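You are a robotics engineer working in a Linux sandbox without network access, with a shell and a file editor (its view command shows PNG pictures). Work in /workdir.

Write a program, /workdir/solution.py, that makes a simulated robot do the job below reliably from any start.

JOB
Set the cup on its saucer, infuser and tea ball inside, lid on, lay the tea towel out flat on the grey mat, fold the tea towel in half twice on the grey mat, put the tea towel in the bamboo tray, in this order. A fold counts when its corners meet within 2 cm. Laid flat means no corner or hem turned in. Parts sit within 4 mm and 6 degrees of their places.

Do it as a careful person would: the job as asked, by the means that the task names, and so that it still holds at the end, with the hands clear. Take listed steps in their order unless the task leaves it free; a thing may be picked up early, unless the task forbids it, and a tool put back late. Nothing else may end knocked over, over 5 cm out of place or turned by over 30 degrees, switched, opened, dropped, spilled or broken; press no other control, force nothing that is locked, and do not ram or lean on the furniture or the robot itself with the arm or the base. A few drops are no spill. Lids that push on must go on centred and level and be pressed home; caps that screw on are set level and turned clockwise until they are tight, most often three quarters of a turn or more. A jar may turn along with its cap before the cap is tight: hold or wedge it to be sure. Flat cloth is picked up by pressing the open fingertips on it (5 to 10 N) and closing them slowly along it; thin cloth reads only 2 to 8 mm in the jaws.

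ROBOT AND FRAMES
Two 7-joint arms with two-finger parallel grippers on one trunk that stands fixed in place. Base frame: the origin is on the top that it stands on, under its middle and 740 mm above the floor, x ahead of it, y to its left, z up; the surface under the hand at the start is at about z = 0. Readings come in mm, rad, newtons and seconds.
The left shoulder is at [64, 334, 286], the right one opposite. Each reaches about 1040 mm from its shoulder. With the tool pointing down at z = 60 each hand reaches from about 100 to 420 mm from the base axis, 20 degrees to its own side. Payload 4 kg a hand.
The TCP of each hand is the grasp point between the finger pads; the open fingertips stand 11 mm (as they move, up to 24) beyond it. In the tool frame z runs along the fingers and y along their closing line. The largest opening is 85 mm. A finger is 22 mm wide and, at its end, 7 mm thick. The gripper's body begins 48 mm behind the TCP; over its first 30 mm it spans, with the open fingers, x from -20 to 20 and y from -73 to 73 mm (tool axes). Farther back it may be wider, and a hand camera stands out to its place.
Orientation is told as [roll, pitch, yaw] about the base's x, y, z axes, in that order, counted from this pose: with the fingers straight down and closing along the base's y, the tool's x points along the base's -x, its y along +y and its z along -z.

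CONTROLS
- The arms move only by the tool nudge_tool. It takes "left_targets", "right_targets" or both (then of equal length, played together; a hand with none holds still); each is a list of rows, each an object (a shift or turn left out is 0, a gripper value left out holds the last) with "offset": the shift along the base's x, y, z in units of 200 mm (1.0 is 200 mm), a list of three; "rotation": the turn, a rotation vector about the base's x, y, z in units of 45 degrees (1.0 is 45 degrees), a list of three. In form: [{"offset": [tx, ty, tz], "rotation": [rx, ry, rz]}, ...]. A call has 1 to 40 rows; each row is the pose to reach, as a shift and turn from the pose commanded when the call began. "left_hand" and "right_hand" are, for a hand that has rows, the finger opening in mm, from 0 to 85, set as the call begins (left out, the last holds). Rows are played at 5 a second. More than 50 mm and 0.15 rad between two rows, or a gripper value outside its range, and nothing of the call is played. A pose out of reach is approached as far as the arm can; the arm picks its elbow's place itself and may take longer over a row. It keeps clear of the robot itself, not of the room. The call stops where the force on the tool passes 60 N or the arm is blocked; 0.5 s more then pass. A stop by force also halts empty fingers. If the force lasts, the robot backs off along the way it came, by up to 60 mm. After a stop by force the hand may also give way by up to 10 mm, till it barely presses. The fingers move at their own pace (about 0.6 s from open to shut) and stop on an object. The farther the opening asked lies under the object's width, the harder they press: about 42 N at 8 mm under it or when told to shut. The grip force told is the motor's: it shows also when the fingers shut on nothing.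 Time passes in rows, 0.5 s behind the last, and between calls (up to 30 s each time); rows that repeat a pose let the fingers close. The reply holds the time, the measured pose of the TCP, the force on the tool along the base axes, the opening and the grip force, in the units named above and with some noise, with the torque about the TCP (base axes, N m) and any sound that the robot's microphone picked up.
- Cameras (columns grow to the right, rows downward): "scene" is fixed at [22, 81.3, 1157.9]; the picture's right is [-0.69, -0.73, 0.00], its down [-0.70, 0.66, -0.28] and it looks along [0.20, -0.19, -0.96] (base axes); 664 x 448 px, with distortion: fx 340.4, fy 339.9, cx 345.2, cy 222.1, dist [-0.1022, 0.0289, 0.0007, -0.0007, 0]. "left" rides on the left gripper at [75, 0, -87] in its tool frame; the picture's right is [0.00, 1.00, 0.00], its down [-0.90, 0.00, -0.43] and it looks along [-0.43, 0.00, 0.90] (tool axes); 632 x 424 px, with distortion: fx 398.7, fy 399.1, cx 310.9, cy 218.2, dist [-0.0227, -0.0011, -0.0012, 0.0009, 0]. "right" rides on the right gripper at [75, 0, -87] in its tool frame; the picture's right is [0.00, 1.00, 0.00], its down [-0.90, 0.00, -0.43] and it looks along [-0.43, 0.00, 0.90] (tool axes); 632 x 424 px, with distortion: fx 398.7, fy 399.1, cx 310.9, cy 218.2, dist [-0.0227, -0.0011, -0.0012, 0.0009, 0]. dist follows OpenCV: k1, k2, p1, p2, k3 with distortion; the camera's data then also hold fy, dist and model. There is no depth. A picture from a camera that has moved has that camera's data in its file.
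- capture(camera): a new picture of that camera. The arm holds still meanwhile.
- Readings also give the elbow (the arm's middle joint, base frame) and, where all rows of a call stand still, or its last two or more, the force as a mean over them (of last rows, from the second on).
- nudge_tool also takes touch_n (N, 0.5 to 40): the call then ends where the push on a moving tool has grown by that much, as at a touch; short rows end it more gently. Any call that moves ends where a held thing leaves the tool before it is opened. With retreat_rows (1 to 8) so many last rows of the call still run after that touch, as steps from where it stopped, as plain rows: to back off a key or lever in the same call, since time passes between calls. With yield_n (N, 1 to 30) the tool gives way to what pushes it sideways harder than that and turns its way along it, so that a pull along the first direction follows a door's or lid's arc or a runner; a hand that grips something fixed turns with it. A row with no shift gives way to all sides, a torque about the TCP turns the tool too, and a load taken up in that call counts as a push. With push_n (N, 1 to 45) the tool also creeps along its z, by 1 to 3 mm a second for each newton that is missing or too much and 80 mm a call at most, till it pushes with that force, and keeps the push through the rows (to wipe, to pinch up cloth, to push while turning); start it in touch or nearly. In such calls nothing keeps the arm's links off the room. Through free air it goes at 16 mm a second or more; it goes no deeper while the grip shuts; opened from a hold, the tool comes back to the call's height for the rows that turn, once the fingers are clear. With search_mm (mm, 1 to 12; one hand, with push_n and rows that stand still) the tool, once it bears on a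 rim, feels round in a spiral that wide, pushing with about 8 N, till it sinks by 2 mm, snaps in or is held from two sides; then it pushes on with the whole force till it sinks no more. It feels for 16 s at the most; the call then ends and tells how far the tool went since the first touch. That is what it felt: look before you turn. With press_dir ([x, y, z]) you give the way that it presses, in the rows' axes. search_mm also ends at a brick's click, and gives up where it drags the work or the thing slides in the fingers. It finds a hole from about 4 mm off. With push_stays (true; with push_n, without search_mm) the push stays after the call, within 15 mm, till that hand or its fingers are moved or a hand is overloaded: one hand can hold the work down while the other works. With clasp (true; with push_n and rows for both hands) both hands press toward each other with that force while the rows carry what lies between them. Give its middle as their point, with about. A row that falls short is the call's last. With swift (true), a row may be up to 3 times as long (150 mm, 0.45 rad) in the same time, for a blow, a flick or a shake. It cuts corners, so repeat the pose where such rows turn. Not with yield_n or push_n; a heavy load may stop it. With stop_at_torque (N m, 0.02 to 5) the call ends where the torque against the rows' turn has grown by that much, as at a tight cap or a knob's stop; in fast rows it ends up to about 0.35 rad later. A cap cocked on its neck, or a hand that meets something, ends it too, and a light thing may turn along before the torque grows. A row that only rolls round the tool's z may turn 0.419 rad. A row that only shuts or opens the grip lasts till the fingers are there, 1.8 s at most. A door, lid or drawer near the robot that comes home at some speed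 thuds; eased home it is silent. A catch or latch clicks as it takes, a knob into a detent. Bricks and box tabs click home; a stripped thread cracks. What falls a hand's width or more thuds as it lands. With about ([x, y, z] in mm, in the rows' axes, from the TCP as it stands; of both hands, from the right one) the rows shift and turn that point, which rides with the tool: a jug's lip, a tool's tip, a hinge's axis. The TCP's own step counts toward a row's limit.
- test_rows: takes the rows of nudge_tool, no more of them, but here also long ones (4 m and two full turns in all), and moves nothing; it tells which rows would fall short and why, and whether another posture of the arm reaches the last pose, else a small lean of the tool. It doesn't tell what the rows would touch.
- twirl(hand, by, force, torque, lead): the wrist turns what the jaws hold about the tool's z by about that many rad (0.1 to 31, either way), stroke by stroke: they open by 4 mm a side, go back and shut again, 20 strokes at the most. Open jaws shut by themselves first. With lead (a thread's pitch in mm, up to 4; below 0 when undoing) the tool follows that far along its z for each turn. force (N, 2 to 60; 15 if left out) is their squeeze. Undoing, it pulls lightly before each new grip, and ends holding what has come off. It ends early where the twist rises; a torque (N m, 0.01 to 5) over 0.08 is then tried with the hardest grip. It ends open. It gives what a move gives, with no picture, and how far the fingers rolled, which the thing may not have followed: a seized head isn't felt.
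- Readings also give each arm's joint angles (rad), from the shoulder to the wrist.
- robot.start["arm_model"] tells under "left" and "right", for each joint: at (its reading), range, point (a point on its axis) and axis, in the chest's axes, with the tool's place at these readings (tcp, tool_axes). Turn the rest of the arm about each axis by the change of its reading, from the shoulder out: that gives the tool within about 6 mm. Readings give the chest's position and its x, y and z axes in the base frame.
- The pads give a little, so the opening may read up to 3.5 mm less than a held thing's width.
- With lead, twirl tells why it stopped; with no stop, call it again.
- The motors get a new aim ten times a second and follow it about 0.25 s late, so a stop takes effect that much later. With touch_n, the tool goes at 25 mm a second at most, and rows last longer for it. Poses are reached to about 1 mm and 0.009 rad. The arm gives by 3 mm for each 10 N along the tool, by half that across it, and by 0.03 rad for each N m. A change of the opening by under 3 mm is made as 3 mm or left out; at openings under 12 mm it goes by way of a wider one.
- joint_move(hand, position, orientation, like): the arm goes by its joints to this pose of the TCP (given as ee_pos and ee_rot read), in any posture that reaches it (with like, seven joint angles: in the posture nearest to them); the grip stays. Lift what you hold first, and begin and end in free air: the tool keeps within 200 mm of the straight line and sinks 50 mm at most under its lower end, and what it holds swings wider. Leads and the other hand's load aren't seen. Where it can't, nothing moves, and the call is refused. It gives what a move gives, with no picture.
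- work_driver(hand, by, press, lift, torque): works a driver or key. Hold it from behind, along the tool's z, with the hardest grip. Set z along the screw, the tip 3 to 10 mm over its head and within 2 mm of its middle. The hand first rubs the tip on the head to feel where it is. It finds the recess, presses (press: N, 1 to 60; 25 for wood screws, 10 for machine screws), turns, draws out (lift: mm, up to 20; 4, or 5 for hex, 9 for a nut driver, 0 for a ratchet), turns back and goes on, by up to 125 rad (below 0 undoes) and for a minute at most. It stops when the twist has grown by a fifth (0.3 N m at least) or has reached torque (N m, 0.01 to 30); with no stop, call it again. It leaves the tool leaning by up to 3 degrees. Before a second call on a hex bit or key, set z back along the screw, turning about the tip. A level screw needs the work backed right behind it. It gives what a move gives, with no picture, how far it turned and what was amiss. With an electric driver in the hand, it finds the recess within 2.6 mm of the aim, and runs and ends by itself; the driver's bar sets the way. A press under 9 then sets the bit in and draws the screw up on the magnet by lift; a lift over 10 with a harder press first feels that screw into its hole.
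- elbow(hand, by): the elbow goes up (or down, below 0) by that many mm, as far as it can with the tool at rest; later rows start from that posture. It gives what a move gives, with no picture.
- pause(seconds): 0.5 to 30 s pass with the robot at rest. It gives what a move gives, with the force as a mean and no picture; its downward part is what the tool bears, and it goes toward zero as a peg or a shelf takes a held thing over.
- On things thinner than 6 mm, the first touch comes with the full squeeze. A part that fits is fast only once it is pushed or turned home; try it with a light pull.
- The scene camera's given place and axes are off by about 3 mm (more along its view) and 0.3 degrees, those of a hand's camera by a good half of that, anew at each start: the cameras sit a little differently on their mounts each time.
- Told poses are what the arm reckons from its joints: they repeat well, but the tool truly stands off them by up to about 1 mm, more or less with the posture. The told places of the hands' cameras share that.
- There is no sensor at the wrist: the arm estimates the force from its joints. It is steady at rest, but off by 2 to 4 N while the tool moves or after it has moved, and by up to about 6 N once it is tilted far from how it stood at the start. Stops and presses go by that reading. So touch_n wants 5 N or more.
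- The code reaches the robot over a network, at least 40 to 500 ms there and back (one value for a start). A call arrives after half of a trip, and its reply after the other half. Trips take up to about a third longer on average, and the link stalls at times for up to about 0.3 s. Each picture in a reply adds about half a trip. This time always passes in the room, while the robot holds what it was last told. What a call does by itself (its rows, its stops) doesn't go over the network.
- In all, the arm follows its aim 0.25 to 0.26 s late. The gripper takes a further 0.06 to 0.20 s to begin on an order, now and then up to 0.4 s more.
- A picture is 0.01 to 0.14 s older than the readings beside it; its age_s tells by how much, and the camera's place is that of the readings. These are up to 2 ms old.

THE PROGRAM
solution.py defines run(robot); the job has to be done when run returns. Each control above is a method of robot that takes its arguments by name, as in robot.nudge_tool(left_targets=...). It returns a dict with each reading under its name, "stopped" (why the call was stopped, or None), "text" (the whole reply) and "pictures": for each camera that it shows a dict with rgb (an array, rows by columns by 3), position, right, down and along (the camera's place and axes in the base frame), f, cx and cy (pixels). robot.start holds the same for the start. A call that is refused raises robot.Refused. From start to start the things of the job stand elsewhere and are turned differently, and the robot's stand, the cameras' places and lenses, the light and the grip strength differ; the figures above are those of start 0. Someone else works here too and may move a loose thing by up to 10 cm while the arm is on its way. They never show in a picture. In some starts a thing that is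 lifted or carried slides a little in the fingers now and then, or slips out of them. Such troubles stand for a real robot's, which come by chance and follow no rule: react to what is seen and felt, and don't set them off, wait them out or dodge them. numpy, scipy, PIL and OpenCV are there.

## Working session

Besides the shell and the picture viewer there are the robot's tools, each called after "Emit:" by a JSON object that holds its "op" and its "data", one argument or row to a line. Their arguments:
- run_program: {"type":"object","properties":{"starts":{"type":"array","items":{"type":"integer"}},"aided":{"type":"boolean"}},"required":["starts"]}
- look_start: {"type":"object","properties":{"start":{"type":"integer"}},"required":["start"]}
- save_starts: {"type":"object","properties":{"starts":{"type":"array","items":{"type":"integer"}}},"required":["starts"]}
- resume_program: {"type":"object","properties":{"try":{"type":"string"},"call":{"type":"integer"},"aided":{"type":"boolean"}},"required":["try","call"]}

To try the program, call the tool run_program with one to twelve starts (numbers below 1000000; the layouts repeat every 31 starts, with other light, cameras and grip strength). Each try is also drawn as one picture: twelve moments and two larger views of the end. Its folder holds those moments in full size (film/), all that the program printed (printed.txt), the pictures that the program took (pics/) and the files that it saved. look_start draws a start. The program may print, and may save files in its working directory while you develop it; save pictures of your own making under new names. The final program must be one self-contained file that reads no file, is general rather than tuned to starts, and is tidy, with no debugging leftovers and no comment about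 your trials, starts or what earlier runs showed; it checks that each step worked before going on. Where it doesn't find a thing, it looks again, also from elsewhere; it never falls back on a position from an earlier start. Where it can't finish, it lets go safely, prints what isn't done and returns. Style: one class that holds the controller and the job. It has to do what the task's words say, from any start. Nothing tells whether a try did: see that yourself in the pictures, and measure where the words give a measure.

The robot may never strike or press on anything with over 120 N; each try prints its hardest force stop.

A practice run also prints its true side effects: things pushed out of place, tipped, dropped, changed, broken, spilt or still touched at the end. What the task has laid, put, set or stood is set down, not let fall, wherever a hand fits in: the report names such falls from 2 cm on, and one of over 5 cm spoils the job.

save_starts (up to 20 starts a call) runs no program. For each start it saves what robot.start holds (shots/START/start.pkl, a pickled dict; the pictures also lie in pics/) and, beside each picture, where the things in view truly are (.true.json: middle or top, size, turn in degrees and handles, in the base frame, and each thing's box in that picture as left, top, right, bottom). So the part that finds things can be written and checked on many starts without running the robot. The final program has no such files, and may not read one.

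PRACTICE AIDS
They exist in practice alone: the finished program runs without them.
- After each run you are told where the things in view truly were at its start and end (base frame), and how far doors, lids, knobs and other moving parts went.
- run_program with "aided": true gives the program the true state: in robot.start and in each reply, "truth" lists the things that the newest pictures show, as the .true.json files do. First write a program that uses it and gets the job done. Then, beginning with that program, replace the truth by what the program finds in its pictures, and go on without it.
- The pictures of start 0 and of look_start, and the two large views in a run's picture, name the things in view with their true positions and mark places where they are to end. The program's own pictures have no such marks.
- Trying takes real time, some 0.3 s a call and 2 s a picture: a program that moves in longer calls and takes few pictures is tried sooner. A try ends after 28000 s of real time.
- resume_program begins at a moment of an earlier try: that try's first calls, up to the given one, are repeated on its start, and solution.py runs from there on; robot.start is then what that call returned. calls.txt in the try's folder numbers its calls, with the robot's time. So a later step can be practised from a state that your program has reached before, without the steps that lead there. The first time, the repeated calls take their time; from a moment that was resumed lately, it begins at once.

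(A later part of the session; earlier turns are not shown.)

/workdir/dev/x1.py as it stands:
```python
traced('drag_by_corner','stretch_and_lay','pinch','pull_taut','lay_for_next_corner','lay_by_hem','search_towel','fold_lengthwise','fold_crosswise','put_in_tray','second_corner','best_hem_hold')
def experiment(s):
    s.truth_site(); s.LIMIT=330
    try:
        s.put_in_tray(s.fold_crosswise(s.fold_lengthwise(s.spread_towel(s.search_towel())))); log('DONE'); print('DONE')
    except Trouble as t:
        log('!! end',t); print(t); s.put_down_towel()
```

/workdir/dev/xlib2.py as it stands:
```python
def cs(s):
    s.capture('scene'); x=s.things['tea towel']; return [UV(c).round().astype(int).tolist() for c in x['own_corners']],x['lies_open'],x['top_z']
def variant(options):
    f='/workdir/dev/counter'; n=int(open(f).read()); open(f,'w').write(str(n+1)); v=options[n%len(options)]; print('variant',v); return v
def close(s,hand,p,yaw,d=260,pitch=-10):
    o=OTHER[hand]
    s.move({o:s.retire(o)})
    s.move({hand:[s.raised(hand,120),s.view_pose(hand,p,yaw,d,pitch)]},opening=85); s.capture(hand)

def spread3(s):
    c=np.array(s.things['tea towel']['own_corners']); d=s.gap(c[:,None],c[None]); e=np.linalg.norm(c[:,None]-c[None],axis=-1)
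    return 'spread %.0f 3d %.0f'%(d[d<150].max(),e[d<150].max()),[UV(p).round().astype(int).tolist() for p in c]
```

```bash
cd /workdir/dev; ls; wc -l p_*.py harness.py x1.py x5.py xlib2.py; cat mk.sh; cat p_head.py; cat p_geom.py
```

```text
brief.py
brief.sh
cam.py
counter
e1.py
e2.py
e3.py
e4.py
e5.py
ed.py
fake.py
fk.py
flat.py
flatrows.pkl
harness.py
last.sh
lib0.py
lib1.py
lib2.py
mk.sh
o.png
old
p_cloth.py
p_clothvis.py
p_geom.py
p_head.py
pics.py
s0.png
s12.png
s24.png
sheet.py
site_truth.py
t_corner.py
t_cov.py
t_flat.py
t_hems.py
t_off.py
t_off2.py
t_tips.py
tips.npy
truths.pkl
vis.py
vs.py
vs2.py
x1.py
x2.py
x3.py
x4.py
x5.py
xlib.py
xlib2.py
xx.py
  408 p_cloth.py
   89 p_clothvis.py
  288 p_geom.py
   51 p_head.py
   87 harness.py
    7 x1.py
   39 x5.py
   12 xlib2.py
  981 total
cd /workdir/dev; cat p_head.py p_geom.py p_clothvis.py p_cloth.py $(ls p_more*.py 2>/dev/null) harness.py site_truth.py $1 > ../solution.py; python3 -m py_compile ../solution.py; date
"""Assemble a tea cup on its saucer, then spread, fold and put away a tea towel.

Lengths are in mm and angles in degrees, in the robot's base frame. A hand's pose
is the vector [x, y, z, yaw, pitch, roll] of its shut fingertips: pitch leans the
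fingers toward the azimuth yaw (away from the hand camera) and roll leans them
along their closing line.
"""
from itertools import permutations, product

import cv2
import numpy as np
from scipy.spatial.transform import Rotation

HANDS = ("left", "right")
OTHER = {"left": "right", "right": "left"}
UP = np.array([0.0, 0.0, 1.0])

# The robot.
TOOL_DOWN = np.diag([-1.0, 1.0, -1.0])
TIP = 24.0                      # shut fingertips beyond the TCP
WRIST = 334.0                   # wrist joint behind the fingertips
UPPER_ARM, FOREARM = 421.0, 314.0
CAMERA_PLACE = np.array([75.0, 0.0, -87.0 - TIP])
CAMERA_AXIS = np.array([-0.43, 0.0, 0.903])
OPEN = 85.0

# The towel: its sides, and where along a side the first white stripe runs.
LONG, SHORT = 360.0, 300.0
STRIPE = 0.08
SURE = 0.6                      # stripe score from which a tip is taken for a corner
ROUNDS = 16                     # lays of the towel at the most, to get it flat
PINCH = 37.0                    # opening for a pinch


class Trouble(Exception):
    """A step did not work out."""


class TeaService:
    """The controller and the job."""

    def __init__(self, robot):
        self.robot = robot
        self.state = robot.start
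        self.shoulder = {"left": np.array([60.0, 330.0, 286.0]), "right": np.array([60.0, -330.0, 286.0])}
        self.holding = set()
        self.random = np.random.default_rng(0)

    @staticmethod
    def note(trouble):
        print(f"Trying again: {trouble}.")

    # ------------------------------------------------------------------ geometry

    @staticmethod
    def azimuth(d):
        return np.degrees(np.arctan2(d[1], d[0]))

    @staticmethod
    def heading(angle):
        return np.array([np.cos(np.radians(angle)), np.sin(np.radians(angle)), 0.0])

    @staticmethod
    def wrapped(angle):
        return (angle + 180) % 360 - 180

    @staticmethod
    def unit(d):
        return d / max(np.linalg.norm(d), 1e-9)

    @staticmethod
    def cross(a, b):
        return a[..., 0] * b[..., 1] - a[..., 1] * b[..., 0]

    @staticmethod
    def gap(a, b):
        """Distance seen from above."""
        return np.hypot(a[..., 0] - b[..., 0], a[..., 1] - b[..., 1])

    @staticmethod
    def axes(pose):
        """The tool's axes, as columns."""
        turn = Rotation.from_euler("z", pose[3], degrees=True)
        lean = Rotation.from_rotvec([pose[5], -pose[4], 0.0], degrees=True)
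        return (turn * lean).as_matrix() @ TOOL_DOWN

    @staticmethod
    def fingers(pose):
        """The direction in which the fingers point, for one pose or many."""
        yaw, pitch, roll = np.radians(pose[..., 3]), np.radians(pose[..., 4]), np.radians(pose[..., 5])
        lean = np.hypot(pitch, roll)
        k = np.sinc(lean / np.pi)
        return np.stack([k * (pitch * np.cos(yaw) - roll * np.sin(yaw)),
                         k * (pitch * np.sin(yaw) + roll * np.cos(yaw)), -np.cos(lean)], -1)

    def bearing(self, hand, point):
        return self.azimuth(point[:3] - self.shoulder[hand])

    def twist(self, hand, pose):
        """Yaw counted from the arm's own direction; the wrist has its stops at 0 and 360."""
        return pose[3] - self.bearing(hand, pose)

    def make_pose(self, hand, point, yaw, pitch=0.0, roll=0.0):
        bearing = self.bearing(hand, point)
        return np.array([*point[:3], bearing + (yaw - bearing) % 360, pitch, roll])

    def in_reach(self, hand, pose):
        """Whether elbow and wrist stay inside their ranges, for one pose or many."""
        along = self.fingers(pose)
        wrist = pose[..., :3] - WRIST * along - self.shoulder[hand]
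        span, out = np.linalg.norm(wrist, axis=-1), np.hypot(wrist[..., 0], wrist[..., 1])
        bend = np.arccos(np.clip((FOREARM ** 2 + span ** 2 - UPPER_ARM ** 2) / (2 * FOREARM * span), -1, 1))
        slope = np.arctan2(wrist[..., 2], out) - bend
        outward = (wrist[..., :2] * along[..., :2]).sum(-1) / out
        straightness = outward * np.cos(slope) + along[..., 2] * np.sin(slope)
        return (span > 266) & (span < 710) & (straightness > np.cos(np.radians(108)))

    def eased(self, hand, pose):
        """The pose, turned and leaned as little as it takes to bring it into reach."""
        pose = pose.copy()
        pose[3] = self.bearing(hand, pose) + np.clip(self.twist(hand, pose), 22, 338)
        outward = self.heading(-self.twist(hand, pose))[:2]
        leans = np.arange(0, 80, 0.5)
        tries = np.tile(pose, (2 * len(leans), 1))
        tries[:, 4:] += np.stack([leans, -leans], 1).reshape(-1, 1) * outward
        return tries[np.argmax(self.in_reach(hand, tries))]

    @staticmethod
    def shifted(pose, shift):
        return pose + np.r_[shift, 0.0, 0.0, 0.0]

    # -------------------------------------------------------------------- motion

    def command(self, name, **arguments):
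        reply = getattr(self.robot, name)(**arguments)
        if "left_ee_pos" in reply:
            self.state = reply
        return reply

    def pose(self, hand):
        turn = Rotation.from_euler("xyz", self.state[hand + "_ee_rot"])
        x, y, z, w = turn.as_quat()
        yaw = 2 * np.degrees(np.arctan2(z, w))
        lean = (Rotation.from_euler("z", -yaw, degrees=True) * turn).as_rotvec(degrees=True)
        tip = np.array(self.state[hand + "_ee_pos"]) - TIP * turn.apply(UP)
        return self.make_pose(hand, tip, yaw, -lean[1], lean[0])

    def width(self, hand):
        return self.state[hand + "_gripper_width"]

    def rows_through(self, paths, step, rigid):
        """Poses, one for each row and hand, that lead through the given waypoints in step."""
        rows = {hand: [self.pose(hand)] for hand in paths}
        for leg in range(max(len(path) for path in paths.values())):
            ends = {hand: path[min(leg, len(path) - 1)] for hand, path in paths.items()}
            if not rigid:
                ends = {hand: self.eased(hand, end) for hand, end in ends.items()}
            count = 1
            while True:
                pieces, worst = {}, 0.0
                for hand, end in ends.items():
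                    piece = list(np.linspace(rows[hand][-1], end, count + 1))
                    if not rigid:
                        piece[1:-1] = [self.eased(hand, pose) for pose in piece[1:-1]]
                    change = np.diff(piece, axis=0)
                    tcp = np.array(piece)[:, :3] - TIP * self.fingers(np.array(piece))
                    turn = np.hypot(np.abs(change[:, 3]), np.linalg.norm(change[:, 4:], axis=1))
                    worst = max(worst, np.linalg.norm(np.diff(tcp, axis=0), axis=1).max() / step, turn.max() / 7.8)
                    pieces[hand] = piece[1:]
                if worst <= 1:
                    break
                if count > 150:
                    raise Trouble("no smooth way for the arm")
                count = max(count + 1, int(count * min(worst, 8)))
            for hand, piece in pieces.items():
                rows[hand] += piece
        return rows

    def move(self, paths, step=47.0, opening=None, hold=0, rigid=False, **options):
        """Lead each hand through its waypoints. Returns why the move was stopped, if it was.

        Unless rigid is set, a hand may lean a little to keep within reach.
        """
        paths = {hand: list(np.atleast_2d(path)) for hand, path in paths.items()}
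        rows = {hand: poses + poses[-1:] * hold for hand, poses in self.rows_through(paths, step, rigid).items()}
        for first in range(0, max(len(poses) for poses in rows.values()) - 1, 40):
            arguments, goals = dict(options), {}
            for hand, poses in rows.items():
                frames = [self.axes(pose) for pose in poses[first:first + 41]]
                tcps = [pose[:3] - TIP * frame[:, 2] for pose, frame in zip(poses[first:], frames)]
                arguments[hand + "_targets"] = [
                    {"offset": ((tcp - tcps[0]) / 200).tolist(),
                     "rotation": (Rotation.from_matrix(frame @ frames[0].T).as_rotvec(degrees=True) / 45).tolist()}
                    for tcp, frame in zip(tcps[1:], frames[1:])]
                goals[hand] = poses[first + len(frames) - 1]
                if opening is not None:
                    arguments[hand + "_hand"] = float(opening)
            stopped = self.command("nudge_tool", **arguments)["stopped"]
            if stopped:
                return stopped
            if "push_n" not in options and any(
                    np.linalg.norm(self.pose(hand)[:3] - goal[:3]) > 12 for hand, goal in goals.items()):
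                return "fell short"
        return None

    def go(self, paths, **options):
        """A move that has to arrive."""
        stopped = self.move(paths, **options)
        if stopped:
            raise Trouble(stopped)

    def grip(self, hands, opening, **options):
        self.move({hand: self.pose(hand) for hand in hands}, opening=opening, rigid=True, **options)

    def raised(self, hand, height):
        """The hand's present pose, but at least that high."""
        pose = self.pose(hand)
        pose[2] = max(pose[2], height)
        return pose

    def straighten(self, hand):
        """Bring a wandering elbow back above the line from shoulder to wrist."""
        joints = self.state[hand + "_joint angles"]
        if abs(joints[2]) < 0.7:
            return
        pose, mirror = self.pose(hand), 1 if hand == "right" else -1
        like = [mirror * np.radians(self.bearing(hand, pose)), 0.45, 0.0, 1.35, 0.0, 1.35,
                mirror * np.radians(self.twist(hand, pose) - 180)]
        try:
            self.command("joint_move", hand=hand, position=self.state[hand + "_ee_pos"],
                         orientation=self.state[hand + "_ee_rot"], like=like)
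        except self.robot.Refused:
            self.command("elbow", hand=hand, by=200)

    # ------------------------------------------------------------- keeping clear

    def hand_shape(self, pose, opening):
        """Centres and radii of balls that cover the fingers, the camera and the wrist."""
        half = opening / 2
        paired = ((0, half + 3, -12, 12), (0, half + 8, -34, 14), (0, half / 2 + 34, -64, 21),
                  (0, 42, -98, 30), (78, 30, -115, 28))
        balls = np.array([[x, side * y, z, radius] for x, y, z, radius in paired for side in (1, -1)]
                         + [[0, 0, -back, 48] for back in (160, 220, 280, WRIST)])
        return pose[:3] + balls[:, :3] @ self.axes(pose).T, balls[:, 3]

    def outside(self, thing, points):
        """How far points lie outside a thing's footprint, a rectangle with rounded corners."""
        offset = points - thing["centre"]
        local = np.stack([offset @ self.heading(thing["yaw"] + turn) for turn in (0, 90)], -1)
        excess = np.abs(local) - thing["half"] + thing["rounding"]
        return np.linalg.norm(np.maximum(excess, 0), axis=-1) + np.minimum(excess.max(-1), 0) - thing["rounding"]

    def clearance(self, pose, opening, things):
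        """The least distance between a hand and any of the things."""
        centres, radii = self.hand_shape(pose, opening)
        return min((np.hypot(np.maximum(self.outside(thing, centres), 0),
                             np.maximum(centres[:, 2] - thing["top"], 0)) - radii).min() for thing in things)

    def between_hands(self, poses, opening):
        (first, radii), (second, others) = (self.hand_shape(pose, opening) for pose in poses)
        return (np.linalg.norm(first[:, None] - second, axis=-1) - radii[:, None] - others).min()

    def cleared(self, hand, pose, opening):
        """The pose, leaned as little as it takes to keep the hand off the things around."""
        for lean in range(0, 36, 7):
            tries = [pose + np.r_[0, 0, 0, 0, lean * self.heading(way)[:2]] for way in range(0, 360, 45)]
            room = [self.clearance(one, opening, self.obstacles) if self.in_reach(hand, one) else -1 for one in tries]
            if max(room) > 3:
                return tries[np.argmax(room)]
        return pose

    @staticmethod
    def block(centre, yaw, half, rounding, top):
        return {"centre": np.r_[centre[:2], 0.0], "yaw": yaw, "half": np.array(half), "rounding": rounding, "top": top}

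    def post(self, centre, radius, top):
        return self.block(centre, 0.0, radius, radius, top)

    # ------------------------------------------------------------------- cameras

    def capture(self, camera):
        return self.command("capture", camera=camera)["pictures"][camera]

    @staticmethod
    def project(picture, points):
        """Pixel places of points of the base frame."""
        ray = points - picture["position"]
        depth = np.maximum(ray @ picture["along"], 1e-3)
        x = np.clip(ray @ picture["right"] / depth, -1.5, 1.5)
        y = np.clip(ray @ picture["down"] / depth, -1.5, 1.5)
        k1, k2, p1, p2, k3 = picture.get("dist", np.zeros(5))
        r2 = x * x + y * y
        radial = 1 + r2 * (k1 + r2 * (k2 + r2 * k3))
        column = picture["f"] * (x * radial + 2 * p1 * x * y + p2 * (r2 + 2 * x * x)) + picture["cx"]
        row = picture.get("fy", picture["f"]) * (y * radial + p1 * (r2 + 2 * y * y) + 2 * p2 * x * y) + picture["cy"]
        return np.stack([column, row], -1)

    @staticmethod
    def sample(image, places):
        places = places.astype(np.float32)
        return cv2.remap(image, places[..., 0], places[..., 1], cv2.INTER_LINEAR)

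    def top_view(self, picture, centre, half, scale=1.0):
        """The level plane through centre, as seen from above, and which part of it the picture shows.

        Returns the image, the mask and the place of the image's first pixel; columns run along x
        and rows along y, scale mm each.
        """
        origin = np.asarray(centre, float) - [half, half, 0]
        count = int(2 * half / scale)
        x, y = np.meshgrid(*[np.arange(0, count + 4, 4) * scale] * 2)
        coarse = self.project(picture, origin + np.stack([x, y, 0 * x], -1)).astype(np.float32)
        pixels = self.sample(coarse, np.stack(np.meshgrid(*[np.arange(count) / 4] * 2), -1))
        seen = np.zeros(picture["rgb"].shape[:2], np.uint8)
        seen[2:-2, 2:-2] = 1
        for outline in picture.get("fingers", []):
            cv2.fillConvexPoly(seen, outline, 0)
        return self.sample(picture["rgb"], pixels), self.sample(seen, pixels) > 0, origin

    def hand_picture(self, hand):
        """A picture of the hand's camera, with the outlines of the fingers in it."""
        picture = dict(self.capture(hand))
        pose, inner = self.pose(hand), self.width(hand) / 2 - 1
        tips = -13 * (self.width(hand) / OPEN) ** 3 + 2
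        solid = np.array([[x, y, z] for x in (-13, 13)
                          for y, z in ((inner, tips), (inner + 11, tips), (inner, -65), (inner + 55, -65))])
        picture["fingers"] = [
            cv2.convexHull(self.project(picture, pose[:3] + (solid * [1, side, 1]) @ self.axes(pose).T).astype(np.int32))
            for side in (1, -1)]
        return picture

    def view_pose(self, hand, point, yaw, distance, pitch=-20.0):
        """A pose from which the point shows in the middle of the picture's unhidden part."""
        pose = self.make_pose(hand, point, yaw, pitch)
        sight = self.unit(CAMERA_AXIS + [0.06, 0.0, 0.03])
        for _ in range(8):
            pose[:3] = point - self.axes(pose) @ (CAMERA_PLACE + distance * sight)
            pose = self.eased(hand, pose)
        return pose
```

```bash
cd /workdir/dev; cat p_clothvis.py; cat harness.py; cat x1.py; cat xlib2.py; cat x5.py
```

```text
    # ---------------------------------------------------------- seeing the towel

    def see_towel(self, picture, around, height=2.0):
        """Outline and corners of the towel in a picture, or None."""
        image, seen, origin = self.top_view(picture, [around[0], around[1], height], 400)
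        image = cv2.GaussianBlur(image.astype(np.float32), (0, 0), 0.8)
        hue = np.log((image[..., 2] + 10) / (image[..., 0] + 10)) * seen
        if (hue > 0.33).sum() < 400:
            return None
        blue = np.clip((hue - np.median(hue[hue > 0.33]) + 0.5) / 0.4, 0, 1) * seen
        mask = cv2.morphologyEx((blue > 0.35).astype(np.uint8), cv2.MORPH_OPEN, np.ones((3, 3)))
        mask = cv2.morphologyEx(mask, cv2.MORPH_CLOSE, cv2.getStructuringElement(cv2.MORPH_ELLIPSE, (15, 15)))
        ring = max(cv2.findContours(mask, cv2.RETR_EXTERNAL, cv2.CHAIN_APPROX_NONE)[0], key=cv2.contourArea)
        area = cv2.contourArea(ring, True)
        if abs(area) < 600:
            return None
        ring = ring[::int(np.sign(area)), 0].astype(float)
        ring = np.r_[ring, ring[:1]]
        walked = np.r_[0, np.cumsum(np.linalg.norm(np.diff(ring, axis=0), axis=1))]
        ring = np.stack([np.interp(np.arange(walked[-1]), walked, ring[:, k]) for k in (0, 1)], 1)
        clear = self.sample(cv2.erode(seen.astype(np.uint8), np.ones((9, 9))), ring[None])[0] > 0
        towel = {"outline": np.c_[ring + origin[:2], np.zeros(len(ring))], "area": abs(area), "whole": clear.all(),
                 "blue": blue, "origin": origin}
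        towel["centre"] = towel["outline"].mean(0)
        towel["tips"] = [self.describe_tip(towel, index) for index in self.tip_indices(towel["outline"]) if clear[index]]
        return towel

    def frame(self, towel):
        """The least rectangle round the towel: middle, axes (across and along the site) and size along them."""
        middle, size, turn = cv2.minAreaRect(towel["outline"][:, :2].astype(np.float32))
        quarters = round((self.azimuth(self.across) - turn) / 90)
        across = self.heading(turn + 90 * quarters)
        return np.r_[middle, 0.0], across, np.cross(UP, across), np.roll(size, quarters)

    def corners(self, towel):
        """Where the middle parts of the towel's four sides would meet, anticlockwise from the near left."""
        middle, across, along, size = self.frame(towel)
        points = np.stack([(towel["outline"] - middle) @ axis for axis in (across, along)], 1)
        lines = []
        for axis, side in ((0, -1), (1, -1), (0, 1), (1, 1)):
            part = points[(side * points[:, axis] > 0) & (np.abs(points[:, 1 - axis]) < 0.36 * size[1 - axis])]
            slope, offset = np.polyfit(part[:, 1 - axis], part[:, axis], 1)
            lines.append([*np.roll([1, -slope], axis), -offset])
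        meets = np.cross(lines, np.roll(lines, -1, 0))
        return middle + meets[:, :2] / meets[:, 2:] @ [across, along]

    def tip_indices(self, outline):
        """Where an anticlockwise outline, one point a mm, comes to a point."""
        ahead, behind = np.roll(outline, -20, 0) - outline, np.roll(outline, 20, 0) - outline
        angle = np.degrees(np.arctan2(self.cross(ahead, behind), (ahead * behind).sum(1))) % 360
        sharpest = np.min([np.roll(angle, k) for k in range(-10, 11)], 0)
        return np.flatnonzero((angle < 145) & (angle == sharpest))

    def describe_tip(self, towel, index):
        """A point of the outline, with a score for how well the stripes there fit a corner of the towel.

        "odds" are the log odds that it is a corner, from that score, its sharpness and how far it stands out.
        """
        outline = towel["outline"]
        sides = [self.unit(outline[(index + 20 * way) % len(outline)] - outline[index]) for way in (1, -1)]
        tip = {"index": index, "point": outline[index], "sides": sides, "score": 0.0}
        bluntness = max(np.degrees(np.arccos(sides[0] @ sides[1])) - 92, 0)
        a, b = np.meshgrid(np.arange(2.0, 46), np.arange(2.0, 42))
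        stripes = np.maximum(np.clip(4.0 - np.abs(a + 0.5 - STRIPE * LONG), 0, 2),
                             np.clip(3.6 - np.abs(b + 0.5 - STRIPE * SHORT), 0, 2))
        for span in (22, 42):
            hems = []
            for way in (1, -1):
                points = outline[(index + way * np.arange(4, span)) % len(outline)]
                middle = points.mean(0)
                along = np.linalg.svd(points - middle, full_matrices=False)[2][0]
                hems.append((middle, along * np.sign(along @ (middle - outline[index])),
                             np.abs(self.cross(points - middle, along)).max()))
            (first, ahead, bow), (second, behind, other_bow) = hems
            if self.cross(ahead, behind) < 0.88 or max(bow, other_bow) > 2.5:
                continue
            point = first + ahead * self.cross(second - first, behind) / self.cross(ahead, behind)
            if self.gap(point, outline[index]) > 6:
                continue
            for long, short in ((ahead, behind), (behind, ahead)):
                places = point - towel["origin"] + a[..., None] * long + b[..., None] * short
                white = 1 - self.sample(towel["blue"], places)
                score = np.corrcoef(white.ravel(), stripes.ravel())[0, 1] if white.std() > 0.01 else 0.0
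                if score > tip["score"]:
                    tip.update(point=point, sides=[ahead, behind], score=score)
        tip["odds"] = (8 * max(tip["score"] - 0.45, 0) - 0.05 * bluntness
                       + 0.009 * self.gap(tip["point"], towel["centre"]) - 1)
        return tip


import time, os, pickle, traceback
np.set_printoptions(suppress=True, precision=1, linewidth=200)
_LOG = open('log.txt', 'w')
def log(*a): print(*a, file=_LOG, flush=True)
_Q = np.sqrt(.5)
def UV(p): return np.array([_Q*(p[0]-p[1]), _Q*(p[0]+p[1]), p[2]])
def WW(u, v, z=0): return np.array([_Q*(u+v), _Q*(v-u), z])
class Dev(TeaService):
    def __init__(s, robot):
        s.n = 0; s.tr = robot.start.get('truth'); s.k = 0; s.things = {}; s.T0=time.time()
        s.note_truth(robot.start)
        super().__init__(robot)
        if 'left_ee_pos' not in s.state: s.command('pause', seconds=.5)
    def note_truth(s, r):
        for x in r.get('truth') or []: s.things[x['name']] = x
    def command(s, name, **k):
        t = time.time(); r = super().command(name, **k); s.n += 1; s.note_truth(r)
        if name == 'capture':
            x = s.things.get('tea towel')
            log(f'#{s.n} cap', k['camera'], *([[UV(c).round().astype(int).tolist() for c in x['own_corners']], x['lies_open'], x['top_z']] if x and r.get('truth') else []))
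        else:
            ex = [l[:90] for l in r['text'].split('\n') if not l.startswith(('left', 'right', 'chest', 'time'))]
            hs = [h for h in HANDS if h+'_targets' in k or k.get('hand') == h]
            if name in ('joint_move', 'elbow'): ex.append(r[k['hand']+'_joint angles'])
            log(f"#{s.n} t={r.get('time_s')}", name if name!='nudge_tool' else '', *[f"{h[0].upper()}{UV(s.pose(h))} tw{s.twist(h,s.pose(h)):.0f} {s.pose(h)[4:].round()} w{s.width(h)} F{np.array(r[h+'_wrist_force']).round().astype(int)}" +(f" E{UV(r['right_elbow']).round()}" if h=='right' else '') for h in hs], *ex)
        return r
    def move(s, *a, **k):
        r = super().move(*a, **k)
        if r == 'fell short': log('   FELL SHORT', {h: UV(np.atleast_2d(p)[-1]) for h, p in a[0].items()}, {h: s.state[h+'_joint angles'] for h in a[0]})
        return r
    def see_towel(s, picture, around, *a, **k):
        t = super().see_towel(picture, around, *a, **k); s.k += 1
        if t:
            im, seen, org = s.top_view(picture, [t['centre'][0], t['centre'][1], 2], 270)
            im = im[:, :, ::-1].copy(); im[~seen] //= 2
            px = lambda p: tuple((p-org)[:2].round().astype(int).tolist())
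            x = s.things.get('tea towel'); cs = np.array(x['own_corners']) if x else np.zeros((0, 3))
            for c in cs: cv2.circle(im, px(c), 6, (0, 0, 255), 1)
            im = im[::-1].copy()
            for tip in t['tips']:
                q = px(tip['point']); q = (q[0], im.shape[0]-1-q[1]); cv2.circle(im, q, 2, (0, 255, 0), -1)
                if tip['odds'] > -1.2: cv2.putText(im, f"{tip['odds']:.1f}", q, 0, .6, (0, 255, 255), 2)
            cv2.imwrite(f'v{s.k:02d}_{s.n}.png', im)
            pickle.dump(dict(picture=picture, around=around, cs=cs, open=x and x['lies_open']), open(f'v{s.k:02d}_{s.n}.pkl', 'wb'))
            log('   seen', s.k, 'whole', t['whole'], 'area %.3f' % (t['area']/LONG/SHORT), [(UV(p['point'])[:2].round().astype(int).tolist(), round(float(p['score']), 2)) for p in t['tips'] if p['score'] > .35])
        return t
    def truth_site(s):
        T = {x['name']: x for x in pickle.load(open('/workdir/dev/truths.pkl', 'rb'))[int(os.getcwd().split('start')[-1]) % 31]}
        s.across = s.heading(-45); s.along = s.heading(45)
        s.mat = s.block(T['grey mat']['top'], 135, (430, 270), 0, 0)
        s.tray = s.block(T['bamboo tray']['centre'], T['bamboo tray']['yaw'], (120, 120), 18, 28)
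        c = np.mean([T[n]['centre'] for n in ('tall tea cup', 'tea ball')], 0); sa = np.array(T['wooden saucer']['centre'])
        lo = max(UV(sa)[0]+52, UV(c)[0]+115); hi = UV(s.tray['centre'])[0]-124
        s.site = WW((lo+hi)/2, UV(s.mat['centre'])[1]+270-196); log('site', UV(s.site))
        s.obstacles = [s.tray, s.block(c, T['tall tea cup']['yaw'], (100, 100), 10, 14), s.post(sa, 52, 15), s.post(sa, 36, 112), s.post(s.shoulder['right'], 82, 700)]
    def check_fold(s, t, w):
        if t: f = s.frame(t); log('   fold size', f[3], 'fill %.3f' % (t['area']/f[3].prod()), 'at', UV(f[0]), 'az %.1f' % s.azimuth(f[1]))
        x = s.things.get('tea towel')
        if x and s.tr: c = np.array(x['own_corners']); d = s.gap(c[:, None], c[None]); log('   TRUE fold', int(w[1]), 'spread', round(d[d < 200].max()), [UV(p).round().astype(int).tolist() for p in c], x['lies_open'])
        return super().check_fold(t, w)
    def lies_flat(s, t, tol):
        r = super().lies_flat(t, tol); x = s.things.get('tea towel')
        if s.state['time_s'] > getattr(s, 'LIMIT', 1e9) and not r: raise Trouble('time')
        if t['area'] > .85*LONG*SHORT:
            f = s.frame(t); c = s.corners(t); true = ''
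            if x and s.tr:
                cs = np.array(x['own_corners']); k = [np.argmin(s.gap(cs, p)) for p in c]
                true = ' '.join('%d/%d' % ((p-cs[i])@s.unit(p-f[0]), cs[i][2]) for p, i in zip(c, k))
            log('   FLAT?', r, x and x['lies_open'], 'tol %.1f' % tol, s.gap(c, np.roll(c, -1, 0)).round(), UV(f[0]-s.site)[:2].round(), 'az %.0f' % s.azimuth(f[1]), 'gaps', s.gap(c[:, None], t['outline']).min(1).round(), true)
        return r
    def note(s, t): log('!! trouble', t)
def traced(*names):
    for n in names:
        def wrap(f, n=n):
            def g(s, *a, **k):
                log('>>', n, *[x for x in a if isinstance(x, (str, int, float))]); r = f(s, *a, **k)
                if isinstance(r, (bool, float, np.floating, np.bool_)): log('<<', n, r)
                return r
            return g
        if hasattr(Dev, n): setattr(Dev, n, wrap(getattr(Dev, n)))
def run(robot):
    s = Dev(robot)
    try: experiment(s)
    except Exception: log(traceback.format_exc()); print('EXC', traceback.format_exc()[-300:])
    log('real', round(time.time()-s.T0))
traced('drag_by_corner','stretch_and_lay','pinch','pull_taut','lay_for_next_corner','lay_by_hem','search_towel','fold_lengthwise','fold_crosswise','put_in_tray','second_corner','best_hem_hold')
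def experiment(s):
    s.truth_site(); s.LIMIT=330
    try:
        s.put_in_tray(s.fold_crosswise(s.fold_lengthwise(s.spread_towel(s.search_towel())))); log('DONE'); print('DONE')
    except Trouble as t:
        log('!! end',t); print(t); s.put_down_towel()
def cs(s):
    s.capture('scene'); x=s.things['tea towel']; return [UV(c).round().astype(int).tolist() for c in x['own_corners']],x['lies_open'],x['top_z']
def variant(options):
    f='/workdir/dev/counter'; n=int(open(f).read()); open(f,'w').write(str(n+1)); v=options[n%len(options)]; print('variant',v); return v
def close(s,hand,p,yaw,d=260,pitch=-10):
    o=OTHER[hand]
    s.move({o:s.retire(o)})
    s.move({hand:[s.raised(hand,120),s.view_pose(hand,p,yaw,d,pitch)]},opening=85); s.capture(hand)

def spread3(s):
    c=np.array(s.things['tea towel']['own_corners']); d=s.gap(c[:,None],c[None]); e=np.linalg.norm(c[:,None]-c[None],axis=-1)
    return 'spread %.0f 3d %.0f'%(d[d<150].max(),e[d<150].max()),[UV(p).round().astype(int).tolist() for p in c]
def fold_a(s,towel,bias=0):
    middle, across, along, _ = s.frame(towel)
    corners, poses = s.corners(towel), {}
    for hand, side, hem in zip(HANDS, (1, -1), (corners[[0,3]], corners[[1,2]])):
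        point = hem.mean(0) + 12 * side * across + bias * along
        poses[hand] = [pose for pose in s.pinch_poses(hand, point, along) if s.heading(pose[3]) @ across < 0][0]
    s.pinch(poses); print('w',s.width('left'),s.width('right'))
    width=s.pair_station()[2]
    s.carry(s.pair_path([s.station(s.site_point(0,v,z),s.across,width) for v,z in ((0,110),(60,200),(265,190),(265,165))]),step=30,hold=2)
    log(cs(s))
    s.go(s.pair_path([s.station(s.site_point(0,v,z),s.across,width) for v,z in ((150,137),(10,16),(-5,7))]),step=25)
    s.let_go(HANDS,30)
    t=s.survey_towel(s.site_point(0,85),470,6); print(spread3(s),s.frame(t)[3]); return t
def fold_b(s,sheet,lift=90,dist=146,zl=24,lean=35,bias=0,W=50,end=-115,deep=24):
    middle, across, along, size = s.frame(sheet)
    yaw = s.azimuth(along) + 180
    side = sheet["outline"][np.abs((sheet["outline"] - middle) @ across) < 20]
    spine = middle + ((side - middle) @ along).min() * along + bias * across
    right = s.table_pose("right", spine + 8 * along, yaw, -10)
    left = s.make_pose("left", spine + dist * along + zl * UP, yaw, 12)
    s.pinch({"right": right})
    s.carry({"right": s.shifted(right, lift * UP)}, step=20)
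    s.go({"left": s.view_pose('left',spine+110*along+50*UP,135+180-40,260,35)},opening=85); s.capture('left')
    s.go({"left": [s.shifted(left, 130 * UP + 70 * along), s.shifted(left, 55 * UP), left]}, opening=W)
    s.capture('left'); print(cs(s))
    s.holding.add("left")
    s.grip(["left"], 0, hold=1); print('w',s.width('left'),s.width('right'),cs(s)); s.capture('left')
    half=(np.sqrt((dist-8)**2+(lift-zl)**2-deep**2)-3)/2; line=s.site_point(0,(spine-s.site)@s.along+8+half)
    def course(*places):
        return {"left": [np.r_[line + half * s.along + (ahead + deep * laid) * s.across + (height - deep * (1 - laid)) * UP, left[3], 12, lean * roll] for ahead, height, laid, roll in places],
                "right": [np.r_[line - half * s.along + ahead * s.across + height * UP, right[3], -10, lean * roll] for ahead, height, laid, roll in places]}
    s.carry(course(((spine - s.site) @ s.across, 160, 0, 0), (130, 158, 0, .5)), step=30, hold=3); print(cs(s)); s.capture('left')
    s.carry(course((100, 118, 0,.5), (30, 105, 0,.7), (-40, 65, 0.5,1), (end+15, 20, 1,1), (end, 11, 1,1)), step=20); print(cs(s)); s.capture('left')
    s.let_go(HANDS, 20)
    t=s.survey_towel(line + (end+75) * s.across+30*s.along, 340, 10); print(spread3(s),s.frame(t)[3],s.things['tea towel']['top_z']); return t
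def experiment(s):
    s.truth_site()
    t=s.survey_towel(s.site_point(0,85),470,6)
    fold_b(s,t,lift=115,dist=118,zl=52,W=45,deep=15)
```

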